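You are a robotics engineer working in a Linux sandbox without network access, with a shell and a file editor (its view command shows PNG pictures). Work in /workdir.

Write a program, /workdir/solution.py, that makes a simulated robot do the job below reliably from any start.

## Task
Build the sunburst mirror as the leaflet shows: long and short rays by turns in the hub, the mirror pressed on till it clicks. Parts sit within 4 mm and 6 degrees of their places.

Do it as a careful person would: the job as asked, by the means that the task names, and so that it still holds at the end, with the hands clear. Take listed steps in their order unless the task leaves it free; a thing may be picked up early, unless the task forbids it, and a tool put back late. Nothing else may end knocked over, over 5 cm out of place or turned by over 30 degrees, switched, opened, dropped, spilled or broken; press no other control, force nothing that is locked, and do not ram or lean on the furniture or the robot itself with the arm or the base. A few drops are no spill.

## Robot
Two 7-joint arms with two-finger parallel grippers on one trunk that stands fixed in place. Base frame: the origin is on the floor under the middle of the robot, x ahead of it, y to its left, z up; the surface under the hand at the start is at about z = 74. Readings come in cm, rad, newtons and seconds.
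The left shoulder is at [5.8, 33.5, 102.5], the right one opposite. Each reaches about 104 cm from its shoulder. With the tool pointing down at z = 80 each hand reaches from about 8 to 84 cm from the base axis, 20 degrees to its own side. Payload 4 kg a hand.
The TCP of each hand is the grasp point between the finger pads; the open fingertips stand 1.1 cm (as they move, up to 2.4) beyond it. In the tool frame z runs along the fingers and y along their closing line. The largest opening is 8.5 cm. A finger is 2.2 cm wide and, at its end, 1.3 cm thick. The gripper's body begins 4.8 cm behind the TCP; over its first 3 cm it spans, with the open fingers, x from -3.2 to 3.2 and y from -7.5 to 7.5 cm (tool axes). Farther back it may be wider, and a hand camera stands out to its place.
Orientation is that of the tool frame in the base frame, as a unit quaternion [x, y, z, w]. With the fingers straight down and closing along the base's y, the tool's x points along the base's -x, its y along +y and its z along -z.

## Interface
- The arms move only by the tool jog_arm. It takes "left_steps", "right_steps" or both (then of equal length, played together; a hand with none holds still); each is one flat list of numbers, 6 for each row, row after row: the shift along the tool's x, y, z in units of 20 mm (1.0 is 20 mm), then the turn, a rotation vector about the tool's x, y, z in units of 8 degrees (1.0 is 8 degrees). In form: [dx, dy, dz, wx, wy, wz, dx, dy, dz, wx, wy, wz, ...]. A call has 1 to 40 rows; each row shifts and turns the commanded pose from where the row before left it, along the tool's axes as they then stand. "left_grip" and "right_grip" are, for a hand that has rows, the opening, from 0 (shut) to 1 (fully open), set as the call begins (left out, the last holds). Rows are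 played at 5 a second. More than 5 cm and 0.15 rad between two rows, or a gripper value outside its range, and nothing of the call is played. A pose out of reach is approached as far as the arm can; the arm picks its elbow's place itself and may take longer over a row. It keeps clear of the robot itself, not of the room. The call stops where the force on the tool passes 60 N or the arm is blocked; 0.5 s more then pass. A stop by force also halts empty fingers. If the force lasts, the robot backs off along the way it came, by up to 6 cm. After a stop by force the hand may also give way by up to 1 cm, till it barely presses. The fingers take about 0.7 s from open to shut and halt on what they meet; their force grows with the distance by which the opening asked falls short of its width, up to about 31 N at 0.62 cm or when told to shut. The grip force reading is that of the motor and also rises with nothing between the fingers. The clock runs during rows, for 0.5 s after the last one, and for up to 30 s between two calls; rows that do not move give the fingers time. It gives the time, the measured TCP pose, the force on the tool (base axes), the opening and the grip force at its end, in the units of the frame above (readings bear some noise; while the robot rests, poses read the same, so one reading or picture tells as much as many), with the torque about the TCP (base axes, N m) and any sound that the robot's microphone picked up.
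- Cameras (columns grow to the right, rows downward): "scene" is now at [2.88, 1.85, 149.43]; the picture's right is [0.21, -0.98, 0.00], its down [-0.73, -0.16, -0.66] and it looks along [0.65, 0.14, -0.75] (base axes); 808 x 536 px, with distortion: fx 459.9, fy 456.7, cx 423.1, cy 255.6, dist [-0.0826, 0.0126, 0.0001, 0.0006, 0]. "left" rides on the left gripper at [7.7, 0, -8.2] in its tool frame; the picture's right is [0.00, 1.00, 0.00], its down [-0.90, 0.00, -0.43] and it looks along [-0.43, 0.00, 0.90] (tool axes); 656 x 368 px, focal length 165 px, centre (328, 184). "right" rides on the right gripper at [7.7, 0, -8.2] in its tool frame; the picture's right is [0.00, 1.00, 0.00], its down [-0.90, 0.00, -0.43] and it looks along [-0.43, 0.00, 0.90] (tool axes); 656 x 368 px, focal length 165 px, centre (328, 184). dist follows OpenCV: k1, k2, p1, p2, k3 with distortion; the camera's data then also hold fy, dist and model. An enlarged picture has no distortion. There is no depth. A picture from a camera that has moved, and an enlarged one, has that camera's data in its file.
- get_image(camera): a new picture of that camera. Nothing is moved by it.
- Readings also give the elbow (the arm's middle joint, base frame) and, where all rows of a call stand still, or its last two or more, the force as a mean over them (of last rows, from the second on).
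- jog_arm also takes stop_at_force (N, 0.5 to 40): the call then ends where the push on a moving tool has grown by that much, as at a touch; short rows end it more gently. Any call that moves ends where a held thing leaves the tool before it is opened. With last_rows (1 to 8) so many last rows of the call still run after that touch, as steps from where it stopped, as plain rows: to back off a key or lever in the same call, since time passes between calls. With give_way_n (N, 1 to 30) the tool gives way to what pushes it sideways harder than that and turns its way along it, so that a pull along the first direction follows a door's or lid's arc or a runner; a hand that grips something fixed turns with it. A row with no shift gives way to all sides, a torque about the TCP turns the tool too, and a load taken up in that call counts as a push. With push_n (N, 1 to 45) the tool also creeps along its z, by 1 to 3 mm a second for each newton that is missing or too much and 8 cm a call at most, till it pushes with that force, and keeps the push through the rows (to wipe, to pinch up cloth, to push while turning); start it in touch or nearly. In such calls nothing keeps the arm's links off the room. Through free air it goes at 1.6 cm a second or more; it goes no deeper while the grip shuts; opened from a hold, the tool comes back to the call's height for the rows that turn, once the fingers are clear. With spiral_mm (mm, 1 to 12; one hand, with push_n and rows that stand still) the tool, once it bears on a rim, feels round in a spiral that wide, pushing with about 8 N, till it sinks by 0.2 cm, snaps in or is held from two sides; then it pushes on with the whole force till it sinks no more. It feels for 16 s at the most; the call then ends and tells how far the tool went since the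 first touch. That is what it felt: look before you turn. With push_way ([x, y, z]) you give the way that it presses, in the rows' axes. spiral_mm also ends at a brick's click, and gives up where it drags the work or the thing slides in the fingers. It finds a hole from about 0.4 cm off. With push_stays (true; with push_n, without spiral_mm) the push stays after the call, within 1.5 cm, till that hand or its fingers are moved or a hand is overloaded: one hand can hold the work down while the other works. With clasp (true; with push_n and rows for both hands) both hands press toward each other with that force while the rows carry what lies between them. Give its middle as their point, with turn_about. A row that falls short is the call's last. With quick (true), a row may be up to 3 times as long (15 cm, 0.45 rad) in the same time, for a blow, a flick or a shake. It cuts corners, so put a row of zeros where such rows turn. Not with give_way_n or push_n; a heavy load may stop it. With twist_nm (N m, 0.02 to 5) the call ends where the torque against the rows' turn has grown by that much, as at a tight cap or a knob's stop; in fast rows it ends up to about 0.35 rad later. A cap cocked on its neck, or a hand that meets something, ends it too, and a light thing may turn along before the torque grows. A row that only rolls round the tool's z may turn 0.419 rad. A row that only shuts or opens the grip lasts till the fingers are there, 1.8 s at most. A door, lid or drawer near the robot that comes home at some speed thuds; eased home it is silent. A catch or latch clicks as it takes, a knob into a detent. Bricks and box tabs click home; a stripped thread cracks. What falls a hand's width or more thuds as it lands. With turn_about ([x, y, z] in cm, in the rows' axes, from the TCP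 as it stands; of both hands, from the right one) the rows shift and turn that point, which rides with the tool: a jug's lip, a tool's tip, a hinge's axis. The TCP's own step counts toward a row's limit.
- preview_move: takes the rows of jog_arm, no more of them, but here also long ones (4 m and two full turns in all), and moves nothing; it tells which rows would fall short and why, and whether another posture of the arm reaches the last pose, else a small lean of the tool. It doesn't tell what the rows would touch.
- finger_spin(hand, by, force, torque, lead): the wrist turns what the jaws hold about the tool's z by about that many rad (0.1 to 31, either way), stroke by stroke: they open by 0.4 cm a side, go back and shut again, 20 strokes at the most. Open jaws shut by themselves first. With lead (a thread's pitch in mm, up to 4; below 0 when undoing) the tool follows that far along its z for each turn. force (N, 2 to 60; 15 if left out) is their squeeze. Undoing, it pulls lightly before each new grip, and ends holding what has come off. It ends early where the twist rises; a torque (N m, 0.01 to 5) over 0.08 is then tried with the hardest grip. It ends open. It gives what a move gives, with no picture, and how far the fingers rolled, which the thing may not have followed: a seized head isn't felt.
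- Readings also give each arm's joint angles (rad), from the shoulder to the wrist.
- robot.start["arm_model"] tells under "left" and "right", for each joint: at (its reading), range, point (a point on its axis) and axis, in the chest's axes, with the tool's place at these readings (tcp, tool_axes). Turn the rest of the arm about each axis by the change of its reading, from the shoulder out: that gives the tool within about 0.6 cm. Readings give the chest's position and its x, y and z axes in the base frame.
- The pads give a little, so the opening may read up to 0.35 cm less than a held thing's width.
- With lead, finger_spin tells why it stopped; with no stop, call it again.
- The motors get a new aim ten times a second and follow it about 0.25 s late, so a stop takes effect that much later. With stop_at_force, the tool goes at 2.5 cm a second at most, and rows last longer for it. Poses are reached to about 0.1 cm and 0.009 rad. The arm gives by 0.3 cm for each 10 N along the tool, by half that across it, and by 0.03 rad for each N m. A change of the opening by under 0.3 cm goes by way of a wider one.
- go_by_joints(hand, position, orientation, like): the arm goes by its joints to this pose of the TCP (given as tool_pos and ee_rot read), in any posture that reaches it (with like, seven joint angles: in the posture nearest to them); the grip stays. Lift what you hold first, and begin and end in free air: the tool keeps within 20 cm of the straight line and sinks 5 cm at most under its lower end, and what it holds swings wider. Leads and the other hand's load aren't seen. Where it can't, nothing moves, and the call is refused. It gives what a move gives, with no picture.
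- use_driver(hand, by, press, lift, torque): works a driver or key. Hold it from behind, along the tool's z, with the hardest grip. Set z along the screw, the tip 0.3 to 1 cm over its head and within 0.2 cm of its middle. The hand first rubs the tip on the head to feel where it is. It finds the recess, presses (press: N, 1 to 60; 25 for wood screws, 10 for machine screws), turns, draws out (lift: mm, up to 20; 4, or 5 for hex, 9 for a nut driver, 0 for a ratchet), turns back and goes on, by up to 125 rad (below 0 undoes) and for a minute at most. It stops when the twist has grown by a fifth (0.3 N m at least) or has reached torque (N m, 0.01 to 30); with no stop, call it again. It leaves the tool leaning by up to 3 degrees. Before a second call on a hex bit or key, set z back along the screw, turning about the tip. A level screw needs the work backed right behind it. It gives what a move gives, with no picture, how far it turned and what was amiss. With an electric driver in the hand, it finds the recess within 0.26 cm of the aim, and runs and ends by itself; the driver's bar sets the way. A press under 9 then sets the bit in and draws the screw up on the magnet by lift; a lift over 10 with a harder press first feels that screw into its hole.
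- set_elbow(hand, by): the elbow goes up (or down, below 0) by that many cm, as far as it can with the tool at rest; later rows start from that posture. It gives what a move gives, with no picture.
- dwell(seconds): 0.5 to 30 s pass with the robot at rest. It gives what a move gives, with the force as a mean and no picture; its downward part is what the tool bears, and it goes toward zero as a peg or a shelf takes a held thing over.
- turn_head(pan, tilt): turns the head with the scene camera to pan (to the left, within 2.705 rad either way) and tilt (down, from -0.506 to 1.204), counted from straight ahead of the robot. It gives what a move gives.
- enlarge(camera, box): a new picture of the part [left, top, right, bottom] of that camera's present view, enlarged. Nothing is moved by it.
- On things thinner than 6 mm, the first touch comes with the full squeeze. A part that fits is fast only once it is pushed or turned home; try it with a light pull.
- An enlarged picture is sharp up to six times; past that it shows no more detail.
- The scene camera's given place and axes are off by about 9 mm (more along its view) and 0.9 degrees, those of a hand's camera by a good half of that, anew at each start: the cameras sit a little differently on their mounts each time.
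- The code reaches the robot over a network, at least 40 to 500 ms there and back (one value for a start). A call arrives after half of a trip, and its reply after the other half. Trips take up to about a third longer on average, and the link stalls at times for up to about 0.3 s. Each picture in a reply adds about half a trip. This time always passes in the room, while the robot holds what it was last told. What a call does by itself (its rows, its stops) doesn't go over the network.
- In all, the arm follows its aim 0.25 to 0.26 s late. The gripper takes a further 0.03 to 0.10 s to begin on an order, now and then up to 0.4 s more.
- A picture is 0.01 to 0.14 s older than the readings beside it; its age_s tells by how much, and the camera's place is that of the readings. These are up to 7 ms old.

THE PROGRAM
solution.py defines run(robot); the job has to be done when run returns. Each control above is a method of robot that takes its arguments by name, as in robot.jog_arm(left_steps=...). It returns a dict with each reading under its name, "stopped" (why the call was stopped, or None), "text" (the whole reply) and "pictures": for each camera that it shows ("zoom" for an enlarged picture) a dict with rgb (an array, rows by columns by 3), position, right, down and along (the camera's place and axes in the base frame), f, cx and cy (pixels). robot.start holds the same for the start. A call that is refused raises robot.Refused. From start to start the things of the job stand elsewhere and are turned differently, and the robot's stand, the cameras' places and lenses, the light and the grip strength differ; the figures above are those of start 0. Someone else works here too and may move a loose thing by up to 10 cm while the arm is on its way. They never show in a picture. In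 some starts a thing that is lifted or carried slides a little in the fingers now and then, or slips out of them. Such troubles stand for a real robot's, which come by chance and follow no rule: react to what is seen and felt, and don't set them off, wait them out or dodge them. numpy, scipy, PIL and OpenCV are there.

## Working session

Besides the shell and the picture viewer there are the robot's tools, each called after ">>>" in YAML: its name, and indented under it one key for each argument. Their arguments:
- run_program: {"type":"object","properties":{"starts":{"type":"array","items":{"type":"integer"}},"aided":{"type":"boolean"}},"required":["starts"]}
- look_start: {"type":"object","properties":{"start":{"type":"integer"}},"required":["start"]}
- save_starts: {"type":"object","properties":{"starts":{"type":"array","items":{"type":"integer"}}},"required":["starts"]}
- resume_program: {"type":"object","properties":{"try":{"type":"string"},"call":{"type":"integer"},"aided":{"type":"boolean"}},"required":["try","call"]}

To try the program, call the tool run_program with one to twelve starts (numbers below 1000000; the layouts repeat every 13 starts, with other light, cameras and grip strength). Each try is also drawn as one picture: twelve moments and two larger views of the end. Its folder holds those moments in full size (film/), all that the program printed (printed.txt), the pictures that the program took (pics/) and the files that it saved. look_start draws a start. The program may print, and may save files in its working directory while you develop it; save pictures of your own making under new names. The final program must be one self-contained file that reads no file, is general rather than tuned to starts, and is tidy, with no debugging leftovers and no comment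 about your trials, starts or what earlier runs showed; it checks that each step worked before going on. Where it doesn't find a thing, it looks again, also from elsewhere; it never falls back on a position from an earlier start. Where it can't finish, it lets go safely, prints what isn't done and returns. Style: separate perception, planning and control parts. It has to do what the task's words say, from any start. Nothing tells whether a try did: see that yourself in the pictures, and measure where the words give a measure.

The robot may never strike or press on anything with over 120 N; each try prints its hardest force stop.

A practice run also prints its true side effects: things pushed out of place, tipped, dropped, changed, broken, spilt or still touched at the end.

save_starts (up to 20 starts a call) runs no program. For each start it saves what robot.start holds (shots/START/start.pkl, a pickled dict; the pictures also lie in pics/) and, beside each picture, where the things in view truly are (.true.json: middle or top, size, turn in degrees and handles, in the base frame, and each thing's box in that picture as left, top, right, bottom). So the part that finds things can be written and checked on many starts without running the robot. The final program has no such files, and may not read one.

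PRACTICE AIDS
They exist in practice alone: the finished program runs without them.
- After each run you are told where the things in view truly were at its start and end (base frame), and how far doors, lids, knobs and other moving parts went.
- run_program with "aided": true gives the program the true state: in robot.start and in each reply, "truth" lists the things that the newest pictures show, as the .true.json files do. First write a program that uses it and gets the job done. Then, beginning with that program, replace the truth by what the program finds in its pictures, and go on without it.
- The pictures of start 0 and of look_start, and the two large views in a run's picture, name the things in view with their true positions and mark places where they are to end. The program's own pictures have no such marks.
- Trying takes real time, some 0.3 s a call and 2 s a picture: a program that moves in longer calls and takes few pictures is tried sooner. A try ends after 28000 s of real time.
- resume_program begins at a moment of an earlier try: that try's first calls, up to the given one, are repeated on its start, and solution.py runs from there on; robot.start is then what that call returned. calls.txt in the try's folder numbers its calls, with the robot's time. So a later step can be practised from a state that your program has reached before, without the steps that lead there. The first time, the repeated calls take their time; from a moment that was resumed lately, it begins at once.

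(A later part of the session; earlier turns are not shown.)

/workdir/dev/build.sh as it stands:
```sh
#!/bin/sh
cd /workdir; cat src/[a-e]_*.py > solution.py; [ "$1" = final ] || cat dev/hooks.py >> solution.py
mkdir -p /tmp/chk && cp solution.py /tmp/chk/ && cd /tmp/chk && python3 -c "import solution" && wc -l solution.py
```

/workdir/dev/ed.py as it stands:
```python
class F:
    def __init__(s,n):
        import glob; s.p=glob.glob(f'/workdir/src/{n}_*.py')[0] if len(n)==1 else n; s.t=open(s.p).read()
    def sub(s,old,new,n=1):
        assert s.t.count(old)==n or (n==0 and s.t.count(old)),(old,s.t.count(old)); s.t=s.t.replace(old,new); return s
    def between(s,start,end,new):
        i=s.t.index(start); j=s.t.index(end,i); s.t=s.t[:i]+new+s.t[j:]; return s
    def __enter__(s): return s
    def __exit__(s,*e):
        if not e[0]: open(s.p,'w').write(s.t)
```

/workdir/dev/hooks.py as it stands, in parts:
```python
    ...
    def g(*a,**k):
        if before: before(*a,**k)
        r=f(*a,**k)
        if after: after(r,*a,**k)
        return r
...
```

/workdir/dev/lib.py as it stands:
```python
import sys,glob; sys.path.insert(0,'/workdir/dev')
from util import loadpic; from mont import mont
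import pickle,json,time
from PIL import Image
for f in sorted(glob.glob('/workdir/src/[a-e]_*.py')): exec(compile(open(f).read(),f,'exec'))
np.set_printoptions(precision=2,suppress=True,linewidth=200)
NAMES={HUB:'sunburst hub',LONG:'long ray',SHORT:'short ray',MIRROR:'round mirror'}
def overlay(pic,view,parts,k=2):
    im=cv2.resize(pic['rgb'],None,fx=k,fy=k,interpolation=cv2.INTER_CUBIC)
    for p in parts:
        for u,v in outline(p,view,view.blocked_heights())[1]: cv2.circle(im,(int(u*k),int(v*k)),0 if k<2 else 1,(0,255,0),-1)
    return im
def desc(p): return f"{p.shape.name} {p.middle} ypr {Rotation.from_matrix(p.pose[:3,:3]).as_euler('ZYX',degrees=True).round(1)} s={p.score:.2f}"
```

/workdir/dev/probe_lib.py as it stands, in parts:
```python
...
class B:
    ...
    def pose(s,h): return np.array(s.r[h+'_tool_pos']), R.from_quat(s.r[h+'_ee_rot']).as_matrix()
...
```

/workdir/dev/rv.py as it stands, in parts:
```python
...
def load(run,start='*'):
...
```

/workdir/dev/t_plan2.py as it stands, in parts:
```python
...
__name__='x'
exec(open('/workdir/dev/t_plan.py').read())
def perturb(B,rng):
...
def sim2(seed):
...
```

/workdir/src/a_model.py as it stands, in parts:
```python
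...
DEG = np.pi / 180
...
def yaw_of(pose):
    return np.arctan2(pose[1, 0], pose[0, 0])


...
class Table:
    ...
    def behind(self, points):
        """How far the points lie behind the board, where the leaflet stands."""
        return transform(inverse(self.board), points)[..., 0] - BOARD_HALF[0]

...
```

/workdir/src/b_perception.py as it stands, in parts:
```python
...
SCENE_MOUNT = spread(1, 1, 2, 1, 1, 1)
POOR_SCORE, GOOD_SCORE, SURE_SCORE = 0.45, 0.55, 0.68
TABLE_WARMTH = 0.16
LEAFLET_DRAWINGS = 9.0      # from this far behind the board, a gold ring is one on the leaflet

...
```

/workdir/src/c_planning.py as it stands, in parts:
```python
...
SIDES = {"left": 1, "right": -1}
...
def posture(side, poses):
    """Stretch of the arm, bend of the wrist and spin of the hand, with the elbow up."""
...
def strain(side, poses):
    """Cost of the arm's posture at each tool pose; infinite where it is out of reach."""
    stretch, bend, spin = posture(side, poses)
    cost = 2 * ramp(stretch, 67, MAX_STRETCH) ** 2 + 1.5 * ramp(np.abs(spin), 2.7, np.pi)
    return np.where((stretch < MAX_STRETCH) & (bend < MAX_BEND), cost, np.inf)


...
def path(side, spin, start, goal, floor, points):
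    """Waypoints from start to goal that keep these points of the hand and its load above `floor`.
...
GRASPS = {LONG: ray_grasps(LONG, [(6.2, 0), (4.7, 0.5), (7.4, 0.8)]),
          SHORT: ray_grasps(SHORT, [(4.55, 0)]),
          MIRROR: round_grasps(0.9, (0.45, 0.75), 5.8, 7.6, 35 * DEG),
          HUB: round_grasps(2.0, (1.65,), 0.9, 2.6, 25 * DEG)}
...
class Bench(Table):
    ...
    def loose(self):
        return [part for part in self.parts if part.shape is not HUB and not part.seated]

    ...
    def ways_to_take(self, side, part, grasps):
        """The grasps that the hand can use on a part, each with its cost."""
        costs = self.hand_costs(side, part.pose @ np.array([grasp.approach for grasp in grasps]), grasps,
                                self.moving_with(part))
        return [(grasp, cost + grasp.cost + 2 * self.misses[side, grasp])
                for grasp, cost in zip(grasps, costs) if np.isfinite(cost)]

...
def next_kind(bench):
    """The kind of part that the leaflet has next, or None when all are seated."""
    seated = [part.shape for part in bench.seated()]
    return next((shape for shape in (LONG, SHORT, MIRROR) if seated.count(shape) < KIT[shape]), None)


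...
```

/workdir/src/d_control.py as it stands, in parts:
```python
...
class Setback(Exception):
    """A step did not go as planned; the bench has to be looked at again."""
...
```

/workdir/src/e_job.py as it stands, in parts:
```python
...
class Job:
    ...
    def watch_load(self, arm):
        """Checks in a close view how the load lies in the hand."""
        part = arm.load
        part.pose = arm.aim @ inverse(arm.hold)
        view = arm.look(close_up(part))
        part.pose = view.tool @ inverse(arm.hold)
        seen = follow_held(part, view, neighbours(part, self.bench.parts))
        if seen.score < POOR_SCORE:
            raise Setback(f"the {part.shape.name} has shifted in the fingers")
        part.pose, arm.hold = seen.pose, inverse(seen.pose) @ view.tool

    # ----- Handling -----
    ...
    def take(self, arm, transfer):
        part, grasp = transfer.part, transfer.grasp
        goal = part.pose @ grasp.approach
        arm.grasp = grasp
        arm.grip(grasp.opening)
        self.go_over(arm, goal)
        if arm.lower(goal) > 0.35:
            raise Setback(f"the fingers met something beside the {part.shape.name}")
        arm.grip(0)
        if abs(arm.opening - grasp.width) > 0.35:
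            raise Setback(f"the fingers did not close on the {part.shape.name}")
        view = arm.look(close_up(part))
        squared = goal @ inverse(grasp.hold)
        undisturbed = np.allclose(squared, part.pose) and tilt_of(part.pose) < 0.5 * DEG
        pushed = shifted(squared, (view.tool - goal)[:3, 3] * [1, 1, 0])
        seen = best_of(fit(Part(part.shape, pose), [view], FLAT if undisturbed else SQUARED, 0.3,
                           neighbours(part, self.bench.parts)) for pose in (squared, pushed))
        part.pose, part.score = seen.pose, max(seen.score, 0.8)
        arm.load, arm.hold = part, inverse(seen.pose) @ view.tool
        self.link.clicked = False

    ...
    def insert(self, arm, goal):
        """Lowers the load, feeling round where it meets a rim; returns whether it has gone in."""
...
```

```bash
cd /workdir && cat > /tmp/e3.py <<'EOF'
import sys; sys.path.insert(0,'/workdir/dev')
from ed import F
with F('e') as f:
    f.sub('''        part.pose, part.score = seen.pose, max(seen.score, 0.8)
''','''        if seen.score < POOR_SCORE:
            raise Setback(f"the {part.shape.name} does not lie in the fingers as planned")
        part.pose, part.score = seen.pose, max(seen.score, HELD_SCORE)
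''')
with F('b') as f:
    f.sub('''POOR_SCORE, GOOD_SCORE, SURE_SCORE = 0.45, 0.55, 0.68
''','''POOR_SCORE, GOOD_SCORE, SURE_SCORE = 0.45, 0.55, 0.68
HELD_SCORE = 0.8            # what a part should reach in a close view from the hand that holds it
''')
EOF
python3 /tmp/e3.py; cat dev/t_plan.py; cat > /tmp/p.py <<'EOF'
import sys
sys.argv=sys.argv[:1]
exec(open('/workdir/dev/t_plan2.py').read())
for seed in (24,26,32,66,107,114):
    B,s=sim2(seed); print(seed,s[:4],'board',B.board[:2,3],round(yaw_of(B.board)/DEG))
    for p in B.loose():
        if p.shape is next_kind(B):
            print('   ',desc(p),'behind',B.behind(p.ends))
            for side in SIDES:
                G=GRASPS[p.shape]; P=p.pose@np.array([g.approach for g in G]); st=strain(side,P)
                w=B.ways_to_take(side,p,G); print('     ',side,'reach',np.isfinite(st).sum(),'ways',len(w),'min stretch',posture(side,P)[0].min().round(1), 'minbend',posture(side,P)[1].min().round(2))
EOF
python3 /tmp/p.py
```

```text
exec(open('/workdir/dev/lib.py').read())
BOARDS={}
def layout(s):
    if s==3:
        T=pickle.load(open('runs/005_start3/shots.pkl','rb'))[0]['truth']
        T=json.load(open(glob.glob('shots/3/pics/*scene*.true.json')[0])); T=T if isinstance(T,list) else T.get('things',T)
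    else: T=pickle.load(open(f'runs/006_start{s}/shots.pkl','rb'))[0]['truth']
    b=[t for t in T if 'board' in t['name']]
    if not b:
        for f in glob.glob(f'shots/{s}/pics/*.true.json'):
            J=json.load(open(f)); J=J if isinstance(J,list) else J.get('things',J); b+=[t for t in J if 'board' in t['name']]
    b=b[0] if b else dict(centre=[69.5,{3:7.,12:-.5}.get(s,np.mean([t['centre'][1] for t in T])-2)],yaw=-90); B=Bench(level_pose(*b['centre'][:2],74.8,wrap(b['yaw']*DEG+np.pi/2,np.pi)))
    for t in T:
        for sh,n in NAMES.items():
            if t['name']==n: B.parts.append(place(B,sh,t['centre'],t['yaw']*DEG))
    return B
def place(B,sh,c,yaw):
    u=np.array([np.cos(yaw),np.sin(yaw),0]); c=np.array([c[0],c[1],0.]); rise=0; z=float(B.ground(c))
    if sh in RAYS:
        com=c+u*0.2*sh.radius; zh,zb=B.ground(c+u*(sh.radius-1.2)),B.ground(c-u*(sh.radius-1)); z=float(B.ground(com))
        if z==74 and zb>74: rise=0.17; z=74.85
        if z==74 and zh>74: rise=-0.17; z=74.65
    return Part(sh,level_pose(c[0],c[1],z,yaw)@make_pose(turn=(0,rise,0))@make_pose(-sh.middle*[1,1,0]))
def sim(B,verbose=False):
    out=[];t0=time.time()
    for n in range(30):
        t=next_transfer(B)
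        if t is None: break
        t2=next_transfer(B,[t.side],t.part)
        pitch=lambda P:np.arccos(-P[2,2])/DEG
        out.append(f"{t.side[0]}{t.part.shape.name[0].upper()}{'' if t.seat else '*'}{t.cost:.0f}{'' if t2 and abs(t2.cost-t.cost)<1e-6 else '?'}")
        D=t.goal@inverse(t.part.pose)
        for p in B.moving_with(t.part): p.pose=D@p.pose
        if t.seat: B.note_seated(t.part)
    return ('OK  ' if next_kind(B) is None else 'FAIL')+f' {time.time()-t0:.0f}s '+' '.join(out)
if __name__=='__main__':
    for s in range(0,13): print(s,sim(layout(s)),flush=True)
24 FAIL board [69.5  9.5] 0
    long ray [86.27 20.08 74.7 ] ypr [91.1  0.   0. ] s=0.00 behind [1.88 1.66]
      left reach 0 ways 0 min stretch 72.5 minbend 1.19
      right reach 0 ways 0 min stretch 82.5 minbend 1.18
26 FAIL board [69.5 14.5] 0
    long ray [85.57 49.59 74.7 ] ypr [-84.2   0.    0. ] s=0.00 behind [0.5  1.64]
      left reach 0 ways 0 min stretch 73.2 minbend 1.28
      right reach 0 ways 0 min stretch 97.8 minbend 1.08
32 FAIL board [69.5  9.5] 0
    short ray [ 85.5  -12.97  74.7 ] ypr [-89.7   0.    0. ] s=0.00 behind [0.98 1.02]
      left reach 0 ways 0 min stretch 79.6 minbend 1.22
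      right reach 0 ways 0 min stretch 72.8 minbend 1.2
66 FAIL board [69.5  9.5] 0
    long ray [86.45 24.72 74.7 ] ypr [-88.3   0.    0. ] s=0.00 behind [1.77 2.12]
      left reach 0 ways 0 min stretch 72.6 minbend 1.2
      right reach 0 ways 0 min stretch 84.8 minbend 1.16
107 FAIL board [69.5  7. ] 0
    short ray [86.37 -2.33 74.7 ] ypr [96.9  0.   0. ] s=0.00 behind [2.35 1.39]
      left reach 0 ways 0 min stretch 75.6 minbend 1.22
      right reach 0 ways 0 min stretch 76.8 minbend 1.32
114 FAIL board [69.5   3.98] 0
    short ray [ 85.78 -16.38  74.7 ] ypr [-89.6   0.    0. ] s=0.00 behind [1.26 1.31]
      left reach 0 ways 0 min stretch 80.8 minbend 1.2
      right reach 0 ways 0 min stretch 72.7 minbend 1.2
```

```bash
cd /workdir && dev/build.sh && time python3 dev/t_plan.py
```

```text
1949 solution.py
0 OK   14s lL0 lL0 lL1 lS*3 lL4 lS0 lS0 rS1 lS*7 lS2 lM1
1 OK   8s lL0 lL0 lL0 lL3 lS0 lS1 rS2 lS4 lM1
2 OK   10s lL0 lL0 lL1 rL4 rS0 rS0 rS1 rS*5 rS1 rM1
3 OK   13s lH*0 lL0 lL0 lL0 lL3 lS0 rS0 rS3 rS4 rM1
4 OK   19s lL0 lL0 lL0 rS*4 lL1 lS0 rS1 rS1 lS3 lM1
5 OK   8s lL0 lL0 lL0 lL2 lS0 rS1 lS1 lS3 rM2
6 OK   8s lL0 lL0 lL0 lL2 lS0 lS0 rS1 rS*7 lS0 rM1
7 OK   17s lL0 lL0 lL0 lL1 lS0 lS0 rS1 rS2 rM1
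8 OK   23s lL0 lL0 lL0 lL*10 lL0 lS0 lS0 lS1 lS2 lM1
9 OK   13s lL0 lL0 lL1 lL16 rS0 rS1 lS2 rS7 rM1
10 OK   9s lL0 lL0 lL0 lL2 lS0 rS1 rS5 rS*8 lS0 rM2
11 OK   8s lL0 lL0 lL1 lL6 lS0 lS1 rS2 rS*5 lS0 lM2
12 OK   16s lL0 lL0 lL2 rS*4 lL4 rS0 rS1 rS1 rS4 rM1
real	2m48.201s
user	1m40.741s
sys	0m13.578s
```

>>> run_program:
  starts: [26,28,29,35,38,39]

```text
start 26: the program ran to its end; ended at 780 s after 432 calls; force stops 0; side effects: none; picture: runs/021_start26/film.png
truly, at the start (base frame, cm): sunburst hub middle [66.3, 11.9, 75.9], turned -18.0 degrees; long ray middle [53.5, 27.1, 75.6], turned 117.0 degrees; short ray middle [56.1, 2.7, 75.8], turned -82.0 degrees; long ray middle [64.9, 32.9, 75.8], turned 105.0 degrees; short ray middle [65.8, -0.7, 75.8], turned 29.0 degrees; long ray middle [72.9, 27.8, 75.8], turned -112.0 degrees; short ray middle [73.5, -10.5, 75.8], turned -105.0 degrees; long ray middle [82.4, 43.3, 75.8], turned -77.0 degrees; short ray middle [82.2, -3.0, 75.8], turned 139.0 degrees; round mirror middle [62.9, -14.5, 75.6], turned -165.0 degrees; sunburst mirror project board middle [69.5, 14.5, 74.4], turned -90.0 degrees
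truly, at the end (base frame, cm): sunburst hub middle [66.3, 12.0, 75.9], turned -18.0 degrees; long ray middle [73.0, 15.4, 75.8], turned 26.0 degrees; short ray middle [68.1, 17.7, 75.8], turned 72.0 degrees; long ray middle [62.8, 18.8, 75.8], turned 117.0 degrees; short ray middle [64.5, 6.4, 75.8], turned -108.0 degrees; long ray middle [69.7, 5.3, 75.8], turned -63.0 degrees; short ray middle [60.6, 13.8, 75.8], turned 162.0 degrees; long ray middle [59.6, 8.6, 75.8], turned -153.0 degrees; short ray middle [71.8, 10.2, 75.8], turned -18.0 degrees; round mirror middle [66.3, 12.0, 77.1], turned -167.0 degrees
Setback: the long ray slipped out of the left hand.
Done: the mirror has clicked and all parts sit within 1.9 mm and 0.9 degrees of their places.

start 28: the program ran to its end; ended at 718 s after 388 calls; force stops 0; side effects: none; picture: runs/021_start28/film.png
truly, at the start (base frame, cm): sunburst hub middle [68.6, -3.2, 75.9], turned 103.0 degrees; long ray middle [57.0, 16.7, 75.8], turned -173.0 degrees; short ray middle [55.9, -20.6, 75.8], turned -96.0 degrees; long ray middle [66.0, 24.2, 75.8], turned 86.0 degrees; short ray middle [61.9, -21.6, 75.8], turned -68.0 degrees; long ray middle [72.6, 28.7, 75.8], turned -115.0 degrees; short ray middle [73.7, -22.3, 75.8], turned -67.0 degrees; long ray middle [80.1, 15.4, 75.8], turned -120.0 degrees; short ray middle [82.4, -24.6, 75.8], turned -169.0 degrees; round mirror middle [63.3, -36.9, 75.2], turned -38.0 degrees; sunburst mirror project board middle [69.5, -0.5, 74.4], turned -90.0 degrees
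truly, at the end (base frame, cm): sunburst hub middle [68.7, -3.3, 75.9], turned 104.0 degrees; long ray middle [61.2, -5.0, 75.8], turned -167.0 degrees; short ray middle [65.6, -8.3, 75.8], turned -120.0 degrees; long ray middle [76.1, -1.5, 75.8], turned 13.0 degrees; short ray middle [63.6, -0.2, 75.8], turned 148.0 degrees; long ray middle [66.9, 4.1, 75.8], turned 104.0 degrees; short ray middle [71.6, 1.7, 75.8], turned 58.0 degrees; long ray middle [70.4, -10.6, 75.8], turned -77.0 degrees; short ray middle [73.7, -6.3, 75.8], turned -31.0 degrees; round mirror middle [68.7, -3.3, 77.1], turned -49.0 degrees
Setback: the long ray slipped out of the right hand.
Done: the mirror has clicked and all parts sit within 1.8 mm and 1.0 degrees of their places.

start 29: the program ran to its end; ended at 694 s after 391 calls; force stops 0; side effects: none; picture: runs/021_start29/film.png
truly, at the start (base frame, cm): sunburst hub middle [61.6, 6.9, 75.9], turned -129.0 degrees; long ray middle [53.3, 28.8, 75.6], turned -113.0 degrees; short ray middle [54.0, -10.4, 75.7], turned -141.0 degrees; long ray middle [65.7, 36.5, 75.8], turned 76.0 degrees; short ray middle [57.2, -19.7, 75.8], turned 57.0 degrees; long ray middle [70.3, 21.5, 75.8], turned 152.0 degrees; short ray middle [73.9, -11.1, 75.8], turned 107.0 degrees; long ray middle [80.0, 29.1, 75.8], turned 88.0 degrees; short ray middle [79.9, -7.5, 75.8], turned 75.0 degrees; round mirror middle [66.7, -21.7, 75.6], turned 120.0 degrees; sunburst mirror project board middle [69.5, 4.5, 74.4], turned -90.0 degrees
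truly, at the end (base frame, cm): sunburst hub middle [64.9, 7.2, 75.9], turned -128.0 degrees; long ray middle [72.5, 8.0, 75.8], turned 5.0 degrees; short ray middle [68.6, 11.8, 75.8], turned 50.0 degrees; long ray middle [57.5, 6.1, 75.8], turned -172.0 degrees; short ray middle [61.4, 2.5, 75.8], turned -125.0 degrees; long ray middle [64.2, 14.7, 75.8], turned 95.0 degrees; short ray middle [60.3, 10.7, 75.8], turned 142.0 degrees; long ray middle [66.0, -0.4, 75.8], turned -82.0 degrees; short ray middle [69.6, 3.6, 75.8], turned -38.0 degrees; round mirror middle [64.9, 7.2, 77.1], turned 127.0 degrees
Done: the mirror has clicked and all parts sit within 3.2 mm and 3.6 degrees of their places.

start 35: the program ran to its end; ended at 1156 s after 535 calls; force stops 0; side effects: none; picture: runs/021_start35/film.png
truly, at the start (base frame, cm): sunburst hub middle [63.7, 9.2, 75.9], turned -40.0 degrees; long ray middle [56.5, 31.5, 75.8], turned 74.0 degrees; short ray middle [52.2, -9.0, 75.0], turned 99.0 degrees; long ray middle [66.0, 29.2, 75.8], turned 86.0 degrees; short ray middle [66.1, -14.6, 75.8], turned -94.0 degrees; long ray middle [75.2, 22.2, 75.8], turned 68.0 degrees; short ray middle [73.0, -14.6, 75.8], turned -88.0 degrees; long ray middle [94.3, 27.6, 75.0], turned -30.0 degrees; short ray middle [78.7, -11.6, 75.8], turned -98.0 degrees; round mirror middle [64.1, -26.3, 75.6], turned 113.0 degrees; sunburst mirror project board middle [69.5, 4.5, 74.4], turned -90.0 degrees
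truly, at the end (base frame, cm): sunburst hub middle [64.3, 9.8, 75.9], turned -27.0 degrees; long ray middle [60.8, 3.1, 75.8], turned -119.0 degrees; short ray middle [62.6, 15.4, 75.8], turned 106.0 degrees; long ray middle [57.6, 13.3, 75.8], turned 151.0 degrees; short ray middle [58.7, 8.0, 75.8], turned -164.0 degrees; long ray middle [67.9, 16.5, 75.8], turned 61.0 degrees; short ray middle [66.1, 4.1, 75.8], turned -74.0 degrees; long ray middle [71.2, 6.6, 76.2], turned -24.0 degrees; short ray middle [69.9, 11.6, 75.8], turned 19.0 degrees; round mirror middle [64.3, 9.8, 77.1], turned 120.0 degrees
Setback: the long ray slipped out of the left hand.
Setback: the fingers met something beside the short ray.
Setback: the fingers met something beside the short ray.
Setback: the fingers met something beside the short ray.
Setback: the fingers met something beside the short ray.
Setback: the fingers met something beside the short ray.
Setback: the fingers met something beside the short ray.
Setback: the fingers met something beside the short ray.
Setback: the fingers met something beside the short ray.
Setback: the fingers met something beside the short ray.
Setback: the hub has moved.
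Done: the mirror has clicked and all parts sit within 4.1 mm and 6.1 degrees of their places.

start 38: the program ran to its end; ended at 762 s after 382 calls; force stops 0; side effects: none; picture: runs/021_start38/film.png
truly, at the start (base frame, cm): sunburst hub middle [69.5, -0.5, 75.9], turned -90.0 degrees; long ray middle [59.1, 27.5, 75.8], turned 79.0 degrees; short ray middle [61.1, -23.4, 75.8], turned -2.0 degrees; long ray middle [66.8, 12.2, 75.8], turned 5.0 degrees; short ray middle [64.3, -15.6, 75.8], turned 96.0 degrees; long ray middle [73.0, 24.2, 75.8], turned 92.0 degrees; short ray middle [72.8, -13.9, 75.8], turned -99.0 degrees; long ray middle [80.0, 27.3, 75.8], turned -89.0 degrees; short ray middle [76.5, -26.3, 75.8], turned 112.0 degrees; round mirror middle [65.0, -34.1, 75.6], turned 46.0 degrees; sunburst mirror project board middle [69.5, -0.5, 74.4], turned -90.0 degrees
truly, at the end (base frame, cm): sunburst hub middle [69.6, -0.5, 75.9], turned -90.0 degrees; long ray middle [61.9, -0.6, 75.8], turned -179.0 degrees; short ray middle [73.7, 3.6, 75.8], turned 43.0 degrees; long ray middle [69.5, 7.1, 75.8], turned 90.0 degrees; short ray middle [65.3, 3.7, 75.8], turned 136.0 degrees; long ray middle [77.1, -0.5, 75.8], turned 0.0 degrees; short ray middle [65.4, -4.6, 75.8], turned -135.0 degrees; long ray middle [69.5, -8.1, 75.8], turned -90.0 degrees; short ray middle [73.7, -4.7, 75.8], turned -46.0 degrees; round mirror middle [69.6, -0.5, 77.1], turned 43.0 degrees
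Done: the mirror has clicked and all parts sit within 1.3 mm and 2.3 degrees of their places.

start 39: the program ran to its end; ended at 762 s after 406 calls; force stops 0; side effects: none; picture: runs/021_start39/film.png
truly, at the start (base frame, cm): sunburst hub middle [66.3, 11.9, 75.9], turned -18.0 degrees; long ray middle [53.5, 27.1, 75.6], turned 117.0 degrees; short ray middle [56.1, 2.7, 75.8], turned -82.0 degrees; long ray middle [64.9, 32.9, 75.8], turned 105.0 degrees; short ray middle [65.8, -0.8, 75.8], turned 29.0 degrees; long ray middle [72.9, 27.7, 75.8], turned -112.0 degrees; short ray middle [73.5, -10.5, 75.8], turned -105.0 degrees; long ray middle [82.4, 43.3, 75.8], turned -77.0 degrees; short ray middle [82.2, -3.0, 75.8], turned 139.0 degrees; round mirror middle [62.9, -14.5, 75.6], turned -165.0 degrees; sunburst mirror project board middle [69.5, 14.5, 74.4], turned -90.0 degrees
truly, at the end (base frame, cm): sunburst hub middle [66.3, 11.9, 75.9], turned -18.0 degrees; long ray middle [69.8, 5.1, 75.8], turned -63.0 degrees; short ray middle [60.7, 13.8, 75.8], turned 162.0 degrees; long ray middle [73.0, 15.4, 75.8], turned 27.0 degrees; short ray middle [68.1, 17.5, 75.8], turned 72.0 degrees; long ray middle [62.9, 18.6, 75.8], turned 118.0 degrees; short ray middle [64.5, 6.3, 75.8], turned -108.0 degrees; long ray middle [59.6, 8.4, 75.8], turned -153.0 degrees; short ray middle [71.8, 10.1, 75.8], turned -18.0 degrees; round mirror middle [66.3, 11.9, 77.1], turned -168.0 degrees
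Setback: the long ray has moved.
Done: the mirror has clicked and all parts sit within 3.3 mm and 1.8 degrees of their places.
```

```bash
cd /workdir && cat dev/lg.sh; W=175 dev/lg.sh 021_start35 | grep -v drift | sed -n 1,150p
```

```text
#!/bin/sh
# lg.sh RUN_start [from to] : compact log
f=/workdir/runs/$1/log.txt
awk -v a=${2:-0} -v b=${3:-99999} '$1>=a && $1<=b' $f | grep -v ' drift ' | grep -v 'lower 0.00 ()' | grep -v ' then same' | grep -Ev 'held v[0-9]+ 0\.[789][0-9] \[' | sed -E 's/ +/ /g; s/\[ /[/g; s/ \]/]/g; s/-?0\. -?0\.\]/]/g; s/ x\[.*roll/ roll/' | cut -c1-${W:-230}
 8.5 ! go_by_joints right [] [0.0, 1.0, 0.3]
 16.4 ! go_by_joints right [] [0.1, 0.2, 0.1]
 60.0 CAL hub [63.73 9.14 75.8] [5. ] 0.85 [0.06 -0.11 0.19] [-0.39 -0.44 0.64]
 60.0 review [3] +long [75.29 22.2 75.5] [68. ] 0.94; +long [66.07 29.2 75.5] [86. ] 0.93
 114.4 CAL hub [63.76 9.23 75.8] [5. ] 0.87 [0.05 0.35 0.67] [0.25 0.02 0.21]
 127.6 SCENE 10 3 (array([-0.23, -0.36, -0.38]), array([0.13, 0.04, -0.7]))
 136.6 review [18, 19] +short [72.84 -14.28 75.5] [-88. ] 0.97; +short [66. -14.34 75.5] [-93. ] 0.93; +short [78.58 -11.3 75.5] [-98. ] 0.95; +short [52.18 -8.79 74.81] [101.
 136.6 PLAN v20 left long [66.06 29.16 75.5] [86. ] 0.90 -> seat [57.89 14.08 75.5] 140 cost 0.0 grasp [6.2 0. 2.67] roll 0.00
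 167.0 shut 1.41
 167.0 took v22 1.41 long [66.07 29.14 75.5] [86. ] 0.86 off [-0.03 0.03 0.05]
 175.4 hover [0.15 -0.01 1.43] hub [63.73 9.11] 4.8
 182.5 lower 0.02 (3.0, 0.1) stop
 192.9 inspect v28 ['L 0.09 1 0.93']
 197.3 PLAN v31 left long [56.49 31.51 75.5] [74. ] 0.90 -> seat [58.88 3.31 75.5] -130 cost 0.0 grasp [6.2 0. 2.67] roll 0.00
 222.0 shut 1.38
 222.0 took v33 1.38 long [56.54 31.5 75.5] [74. ] 0.83 off [-0. 0.04 0.03]
 233.0 hover [-0.06 0.08 1.45] hub [63.74 9.13] 4.8
 239.8 lower 0.03 (3.0, 0.1) stop
 251.8 inspect v39 ['L 0.08 0 0.93', 'L 0.02 0 0.89']
 256.3 PLAN v42 left long [75.31 22.2 75.5] [68. ] 0.89 -> seat [68.59 14.98 75.5] 50 cost 0.7 grasp [5.9 0. 2.85] roll 0.00
 280.9 shut 1.39
 280.9 took v44 1.39 long [75.27 22.18 75.5] [67. ] 0.88 off [-0.04 0.03 -0.09]
 288.1 hover [0.03 0.01 1.44] hub [63.76 9.14] 4.8
 295.3 lower 0.00 (3.0, 0.1) 
 308.3 inspect v50 ['L 0.03 0 0.92', 'L 0.03 0 0.91', 'L 0.03 0 0.91']
 312.7 PLAN v53 left long [94.28 27.76 74.7] [-29. ] 0.86 -> seat [69.55 4.23 75.5] -40 cost 15.6 grasp [3.72 -0.26 3.12] roll 0.12
 338.9 lower -0.27 () 
 341.5 shut 1.39
 341.5 took v55 1.39 long [94.41 27.54 74.78] [-31. -1. 6.] 0.84 off [0.01 -0.02 0.15]
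 344.6 ! jog_arm left ['stopped in row 8 (left hand): the held thing left the tool; the commanded pose is now the measured one'] [0.4, -3.0, 0.0]
 344.6 SETBACK <run_path>.Setback: the long ray slipped out of the left hand
 350.2 review [56, 57] -long [94.41 27.54 74.78] [-31. -1. 6.] 0.18; +long [91.92 26.33 74.7] [-12. ] 0.86
 350.2 PLAN v58 left long [91.92 26.33 74.7] [-12. ] 0.86 -> seat [69.55 4.23 75.5] -40 cost 10.8 grasp [3.87 0. 2.9] roll 0.00
 382.2 shut 1.4
 382.2 took v60 1.4 long [92.08 26.07 74.7] [-13. ] 0.85 off [-0.15 0.01 -0.12]
 386.1 held v61 0.80 SLID [0.12 -0.08 0.] [0. 0. 0.86]
 390.7 held v63 0.86 SLID [-0.18 0.02 0.13] [0.5 1.08 0.02]
 390.7 hover [-0.18 0.07 1.63] hub [63.75 9.09] 4.8
 401.8 lower 0.37 (3.0, 0.1) stop
 416.4 inspect v66 ['L 0.08 1 0.94', 'L 0.06 0 0.90', 'L 0.07 1 0.90', 'L 0.09 0 0.85']
 423.5 ! go_by_joints right [] [-0.7, -0.7, -0.5]
 423.5 review [67, 68] -short [78.58 -11.3 75.5] [-98. ] 0.29; +short [76.21 -12.6 75.5] [-60. ] 0.89
 423.5 PLAN v69 right short [66. -14.34 75.5] [-93. ] 0.94 -> seat [57.85 8.63 75.5] -175 cost 0.0 grasp [4.55 0. 2.67] roll 0.00
 451.8 shut 1.39
 451.8 took v71 1.39 short [66.06 -14.6 75.5] [-95. ] 0.80 off [-0.03 0.05 -0.04]
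 463.8 hover [0.01 0.05 1.46] hub [63.73 9.24] 4.8
 473.7 lower 0.19 (3.0, 0.1) stop
 487.3 inspect v77 ['S 0.09 1 0.85', 'L 0.03 1 0.94', 'L 0.08 1 0.92', 'L 0.06 0 0.89', 'L 0.34 2 0.49']
 493.6 PLAN v80 right short [73.04 -14.56 75.5] [-88. ] 0.96 -> seat [64.2 3.33 75.5] -86 cost 1.6 grasp [4.85 -0. 2.85] roll 0.00
 524.5 shut 1.38
 524.5 took v82 1.38 short [73.01 -14.61 75.5] [-88. ] 0.80 off [0.11 0.03 -0.09]
 532.9 hover [0.02 0.02 1.43] hub [63.72 9.21] 4.7
 540.0 lower 0.00 (3.0, 0.1) 
 551.5 inspect v88 ['S 0.06 1 0.90', 'S 0.08 1 0.86', 'L 0.04 1 0.94', 'L 0.09 1 0.91', 'L 0.11 0 0.89', 'L 0.50 4 0.58']
 557.8 PLAN v91 right short [76.42 -12.84 75.5] [-60. ] 0.89 -> seat [69.66 9.69 75.5] 4 cost 2.5 grasp [3.96 0. 2.91] roll 0.00
 577.5 ! jog_arm right [] [-2.7, -1.8, 4.6]
 584.0 lower 2.58 () stop
 584.0 SETBACK <run_path>.Setback: the fingers met something beside the short ray
 592.1 PLAN v95 left short [76.41 -12.87 75.5] [-61. ] 0.93 -> seat [69.66 9.69 75.5] 4 cost 2.6 grasp [3.72 0. 2.9] roll 0.00
 615.9 lower 2.46 () stop
 615.9 SETBACK <run_path>.Setback: the fingers met something beside the short ray
 621.8 PLAN v99 right short [76.44 -13.02 75.5] [-61. ] 0.93 -> seat [69.66 9.69 75.5] 4 cost 2.9 grasp [3.86 -0.27 3.13] roll 0.12
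 637.0 review [99] +short [82.55 -6.98 75.78] [-50. -19. -0.] 0.59
 651.7 lower 1.10 () stop
 651.7 SETBACK <run_path>.Setback: the fingers met something beside the short ray
 662.8 review [101, 102] -short [82.55 -6.98 75.78] [-50. -19. -0.] 0.43
 662.8 PLAN v103 right short [76.43 -12.83 75.5] [-61. ] 0.93 -> seat [69.66 9.69 75.5] 4 cost 3.1 grasp [3.72 0. 2.9] roll 0.00
 689.4 lower 2.01 () stop
 689.4 SETBACK <run_path>.Setback: the fingers met something beside the short ray
 700.5 PLAN v107 left short [52.18 -8.79 74.81] [101. -3. 5.] 0.81 -> seat [63.34 15.13 75.5] 94 cost 3.5 grasp [4.55 0.59 3.08] roll -0.24
 715.5 then left short [52.24 -8.93 74.7] [99. ] 0.78 -> seat [63.34 15.13 75.5] 94 cost 2.2 grasp [4.9 0.29 3.07] roll -0.12
 728.5 shut 1.47
 728.5 took v109 1.47 short [52.44 -8.92 74.71] [98. -0. -7.] 0.80 off [-0.04 0.07 -0.06]
 739.6 hover [0.04 -0. 1.5] hub [63.75 9.11] 5.0
 746.8 lower 0.12 (3.0, 0.1) stop
 758.5 inspect v115 ['S 0.06 0 0.85', 'S 0.08 0 0.86', 'S 0.07 0 0.88', 'L 0.16 1 0.93', 'L 0.09 0 0.89', 'L 0.13 1 0.90', 'L 0.48 3 0.61']
 763.1 PLAN v118 right short [76.44 -12.85 75.5] [-61. ] 0.94 -> seat [69.58 9.7 75.5] 6 cost 3.9 grasp [4.2 -0.29 3.07] roll 0.12
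 775.0 review [118] +short [81.87 -6.01 75.77] [-49. -17. -2.] 0.63
 790.0 lower 0.53 () stop
 790.0 SETBACK <run_path>.Setback: the fingers met something beside the short ray
 800.7 review [120, 121] -short [81.87 -6.01 75.77] [-49. -17. -2.] 0.40
 800.7 PLAN v122 right short [76.43 -12.84 75.5] [-61. ] 0.94 -> seat [69.58 9.7 75.5] 6 cost 3.9 grasp [3.57 -0.26 3.12] roll 0.12
 827.8 lower 0.77 () stop
 827.8 SETBACK <run_path>.Setback: the fingers met something beside the short ray
 839.1 PLAN v126 left short [76.44 -12.86 75.5] [-61. ] 0.94 -> seat [69.58 9.7 75.5] 6 cost 4.1 grasp [3.57 -0.26 3.12] roll 0.12
 864.8 lower 0.54 () stop
 864.8 SETBACK <run_path>.Setback: the fingers met something beside the short ray
 875.2 PLAN v130 right short [76.45 -13.01 75.5] [-61. ] 0.94 -> seat [69.58 9.7 75.5] 6 cost 4.5 grasp [3.96 0. 2.91] roll 0.00
 888.0 review [130] +short [82.31 -7.14 75.86] [-50. -18. -7.] 0.58
 901.5 lower 1.72 () stop
 901.5 SETBACK <run_path>.Setback: the fingers met something beside the short ray
 912.6 review [132, 133] -short [82.31 -7.14 75.86] [-50. -18. -7.] 0.42
 912.6 PLAN v134 left short [76.43 -12.84 75.5] [-61. ] 0.94 -> seat [69.58 9.7 75.5] 6 cost 4.6 grasp [3.72 0. 2.9] roll 0.00
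 938.5 lower 1.42 () stop
 938.5 SETBACK <run_path>.Setback: the fingers met something beside the short ray
 948.7 PLAN v138 right short [76.46 -13.03 75.5] [-61. ] 0.95 -> seat [69.58 9.7 75.5] 6 cost 4.9 grasp [3.86 -0.27 3.13] roll 0.12
 963.2 review [138] +short [83.23 -6.67 75.83] [-55. -23. -0.] 0.59
 978.9 lower 0.23 () stop
 981.5 shut 1.42
 981.5 took v140 1.42 short [76.64 -12.81 75.53] [-62. -0. 6.] 0.80 off [-0.08 -0.04 -0.01]
 986.4 review [142] -short [64.23 3.28 75.5] [-85. ] 0.11; -short [63.21 14.98 75.5] [96. ] 0.31; -long [68.66 14.93 75.5] [50. ] 0.18; -long [70.06 4.3 75.5] [-37. ] 0.14; +l
 995.6 SETBACK <run_path>.Setback: the hub has moved
1007.8 lower 0.24 () stop
1024.9 review [147, 148] -short [57.87 8.64 75.5] [-175. ] 0.36; -hub [63.71 9.13 75.8] [6. ] 0.43; -long [57.93 14.09 75.5] [140. ] 0.36; -long [58.81 3.32 75.5] [-130. ] 0.3
1024.9 PLAN v149 left short [68.44 -5.31 75.5] [0. ] 0.95 -> seat [69.89 11.67 75.5] 19 cost 0.5 grasp [4.25 0. 2.85] roll 0.00
1058.0 shut 1.37
1058.0 took v151 1.37 short [68.59 -5.32 75.5] [0. ] 0.86 off [-0.01 0.03 -0.09]
1061.0 review [153] -long [71.49 7. 75.5] [-20. ] 0.48
1067.6 hover [-0.02 0.05 1.56] hub [64.39 9.75] 18.4
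1074.7 lower 0.00 (3.0, 0.1) 
1088.3 inspect v157 ['S 0.08 0 0.89', 'L 0.18 3 0.89', 'S 0.14 3 0.83', 'L 0.23 3 0.91', 'S 0.15 3 0.91', 'L 0.22 3 0.91', 'S 0.10 3 0.89']
1093.1 review [158, 159] +long [71.08 6.79 75.77] [-21. 3. -1.] 0.70
1093.1 PLAN v160 right mirro [64.15 -26.23 75.6] [-2. ] 0.83 -> seat [64.39 9.72 77.1] 0 cost 1.3 grasp [-0.33 -0.12 2.57] roll 0.00
1120.0 shut 5.69
1120.0 took v162 5.69 mirro [64.1 -26.24 75.6] [-7. ] 0.93 off [-0.04 0.05 0.01]
1128.5 hover [0. -0.03 1.51] hub [64.36 9.83] 18.4
1135.6 lower 0.00 (3.0, 0.1) 
1139.0 ! jog_arm right ['heard: snap'] [-0.5, -0.2, 1.7]
1139.0 lower 1.38 (10, 0.1) stop
1148.3 inspect v168 ['M 0.04 0 0.70', 'S 0.15 0 0.93', 'L 0.24 3 0.89', 'S 0.10 2 0.86', 'L 0.13 2 0.90', 'S 0.06 2 0.94', 'L 0.15 2 0.95', 'S 0.09 2 0.86', 'L 0.41 6 0.60']
1154.8 END cpu 224 views 171 MB 438
```

```bash
cd /workdir && cat dev/sv.py; python3 dev/sv.py 21 35 640 66 77 92 93 94 115; ls runs/021_start35/film
```

```text
import sys; sys.path.insert(0,'/workdir/dev')
from rv import *
V=load(int(sys.argv[1]),sys.argv[2]); ims=[]
W=int(sys.argv[3])
for n in sys.argv[4:]:
    im=V(int(n)).rgb[:,:,::-1]; k=min(W/im.shape[1],W*0.75/im.shape[0]); im=cv2.resize(im,None,fx=k,fy=k,interpolation=cv2.INTER_AREA)
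    im=np.pad(im,((0,int(W*.75)+1-im.shape[0]),(0,W+1-im.shape[1]),(0,0))).copy(); cv2.putText(im,'v'+n,(4,18),0,0.6,(0,255,255),2); ims.append(im)
c=max(1,1400//W)
c=min(c,len(ims))
while len(ims)%c: ims.append(ims[0]*0)
cv2.imwrite('/tmp/o.png',np.vstack([np.hstack(ims[i:i+c]) for i in range(0,len(ims),c)]))
00_0s.png
01_40s.png
02_87s.png
03_137s.png
04_193s.png
05_280s.png
06_350s.png
07_494s.png
08_682s.png
09_849s.png
10_994s.png
11_1156s.png
```

View /tmp/o.png

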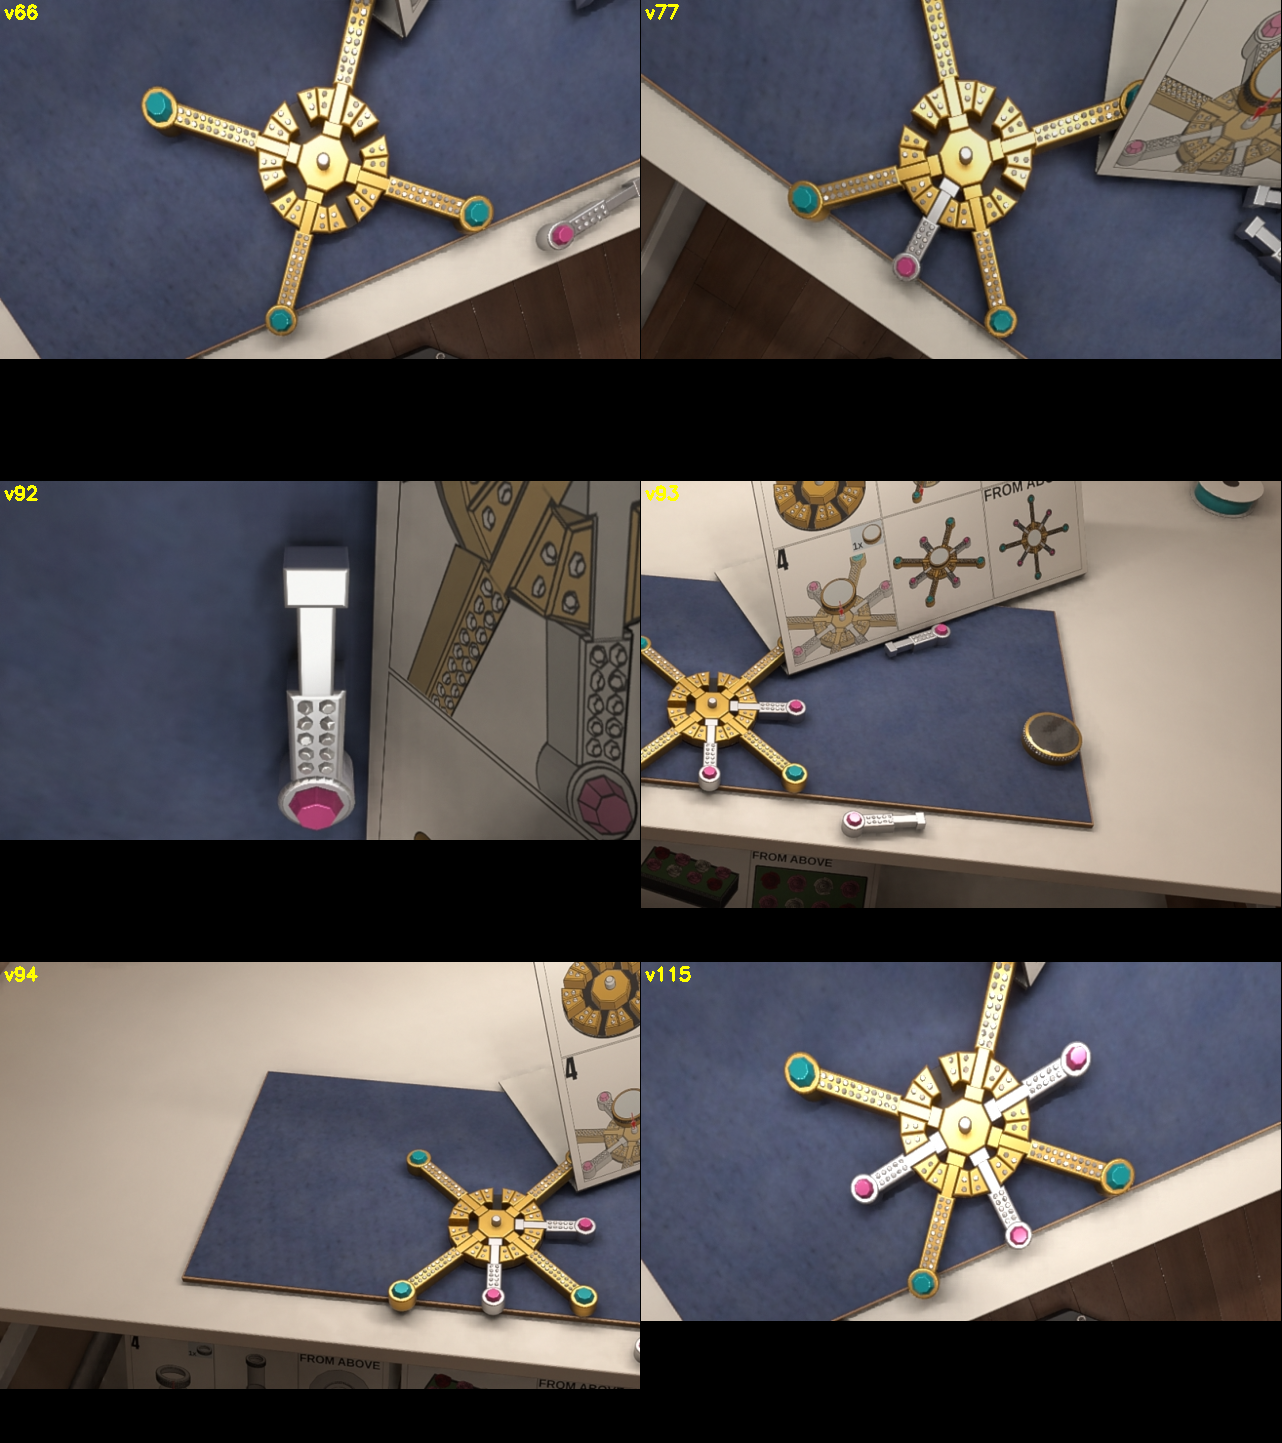

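```bash
cd /workdir && python3 dev/sv.py 21 35 460 18 19 51 52 56 57 62 65 67; W=200 dev/lg.sh 021_start35 300 420 | grep -c . ; grep drift runs/021_start35/log.txt | awk '$1>300 && $1<600' | cut -c1-120
```

```text
16
 338.9    drift left [-0.03  0.13 -0.27] 0.006 at [92.58 28.27 77.12] [71.72  0.83  2.5 ] [0.129, 1.382, 0.682, 0.492, -
 360.8    drift left [-0.04  0.52 -0.08] 0.013 at [88.12 24.08 85.32] [68.16  0.75  2.97] [0.337, 1.162, 0.803, 0.831, -
 577.5    drift right [ 0.04 -0.12  0.42] 0.014 at [ 76.44 -12.79  82.21] [72.32  1.46  1.61] [0.426, 1.253, -0.051, 0.4
 590.7    drift right [-0.07  0.08  0.6 ] 0.01 at [ 33. -55.  92.] [40.25  0.87 -0.  ] [-0.26, 0.262, 0.517, 2.014, -0.1
```

View /tmp/o.png

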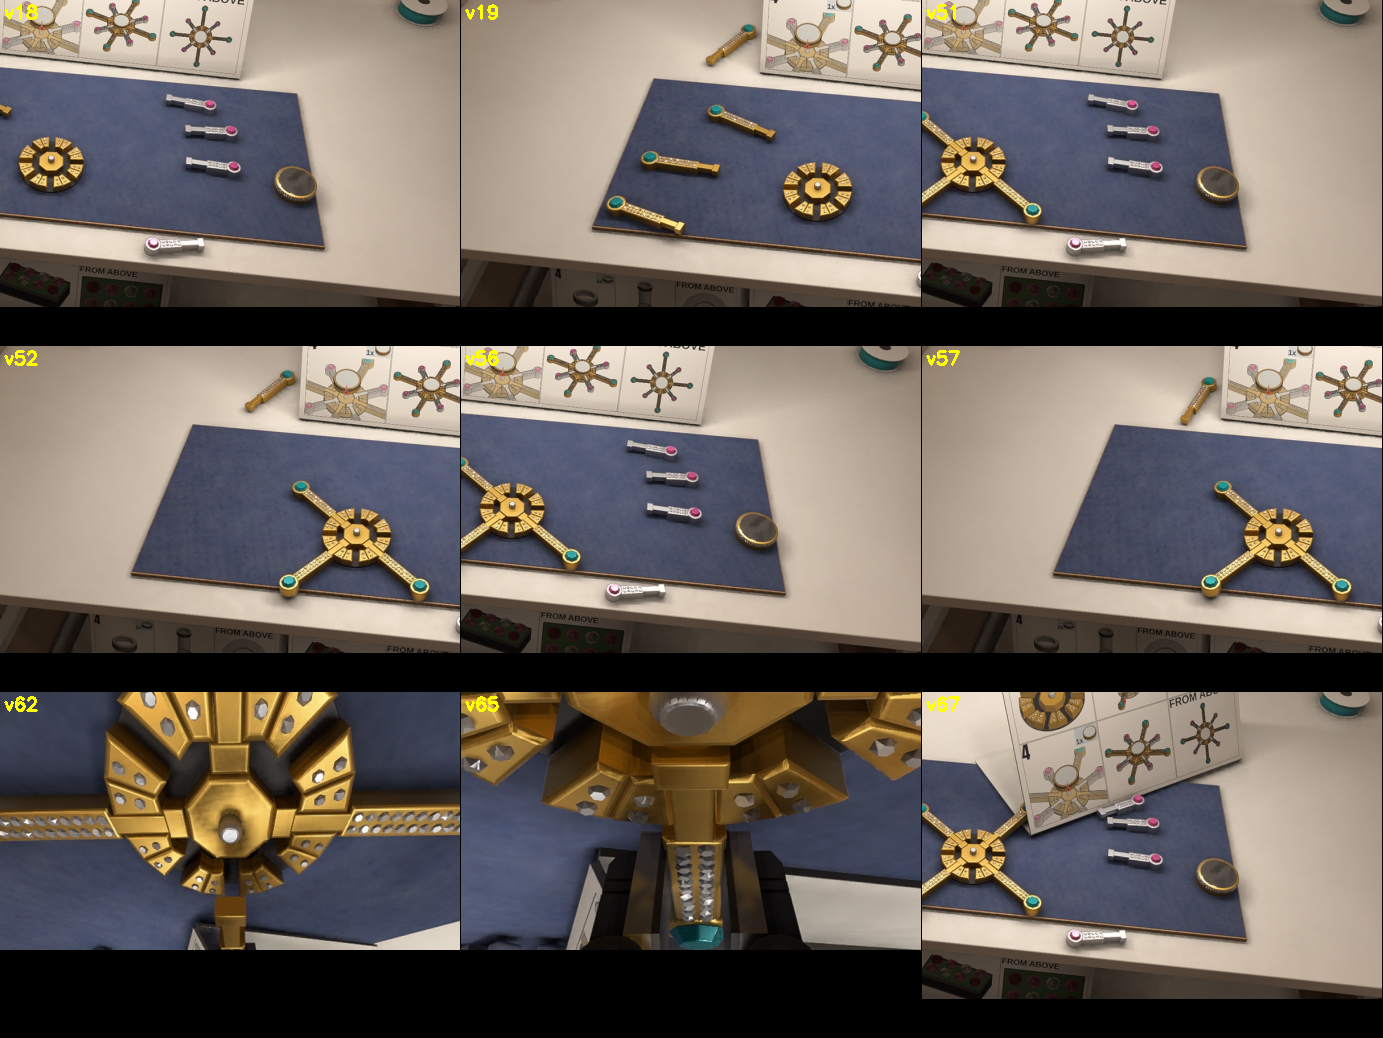

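```bash
cd /workdir && ls shots | tr '\n' ' '; ls shots/104/pics; cat dev/util.py | head -30; python3 - <<'EOF'
import json,glob
J=json.load(open(glob.glob('shots/104/pics/*scene*.true.json')[0])); J=J if isinstance(J,list) else J.get('things',J)
print([t['name'] for t in J])
import cv2,numpy as np
ims=[]
for s in range(104,117):
    im=cv2.imread(glob.glob(f'shots/{s}/pics/*scene.png')[0])[0:330,120:720]; im=cv2.resize(im,None,fx=.58,fy=.58,interpolation=cv2.INTER_AREA); cv2.putText(im,str(s%13),(4,18),0,0.6,(0,255,255),2); ims.append(im)
while len(ims)%4: ims.append(ims[0]*0)
cv2.imwrite('/tmp/o.png',np.vstack([np.hstack(ims[i:i+4]) for i in range(0,16,4)]))
EOF
```

```text
0 1 10 100 101 102 103 104 105 106 107 108 109 11 110 111 112 113 114 115 116 117 118 119 12 120 121 122 123 124 125 126 127 128 129 130 131 132 133 134 135 136 137 138 2 25 3 4 5 6 7 8 9 000_left.json
000_left.png
000_left.true.json
000_right.json
000_right.png
000_right.true.json
000_scene.json
000_scene.png
000_scene.true.json
import numpy as np, json, cv2, pickle, glob
from PIL import Image
def loadpic(f):
    p=json.load(open(f[:-4]+'.json')); p={k:(np.array(v) if isinstance(v,list) else v) for k,v in p.items()}
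    p['rgb']=np.array(Image.open(f).convert('RGB')); return p
def proj(p,X):
    q=np.asarray(X)-p['position']; z=q@p['along']
    return np.stack([p['cx']+p['f']*(q@p['right'])/z,p['cy']+p['f']*(q@p['down'])/z],-1)
def ortho(p,c,yaw,w,h,s=100):
    xs=(np.arange(int(w*s))-w*s/2+.5)/s; ys=-(np.arange(int(h*s))-h*s/2+.5)/s
    X,Y=np.meshgrid(xs,ys); ca,sa=np.cos(yaw),np.sin(yaw)
    P=np.stack([c[0]+ca*X-sa*Y,c[1]+sa*X+ca*Y,np.full_like(X,c[2])],-1)
    uv=proj(p,P).astype(np.float32)-0.5
    return cv2.remap(p['rgb'],uv[...,0],uv[...,1],cv2.INTER_CUBIC)
def grid(im,s=100):
    im=im.copy();h,w=im.shape[:2]
    for k in range(-10,11):
        for j in range(-10,11):
            cv2.drawMarker(im,(w//2+k*s,h//2+j*s),(255,0,0) if k or j else (0,255,0),cv2.MARKER_CROSS,8,1)
    return im
def backproj(p,uv,z):
    uv=np.array(uv,float).reshape(-1,1,2)
    K=np.array([[p['f'],0,p['cx']],[0,p.get('fy',p['f']),p['cy']],[0,0,1.]])
    n=cv2.undistortPoints(uv,K,np.array(p.get('dist',np.zeros(5)),float))[:,0]
    d=n[:,:1]*p['right']+n[:,1:]*p['down']+p['along']
    return p['position']+d*((z-p['position'][2])/d[:,2:])
['sunburst hub', 'long ray', 'short ray', 'long ray', 'short ray', 'long ray', 'short ray', 'long ray', 'short ray', 'round mirror', 'sunburst mirror project board']
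```

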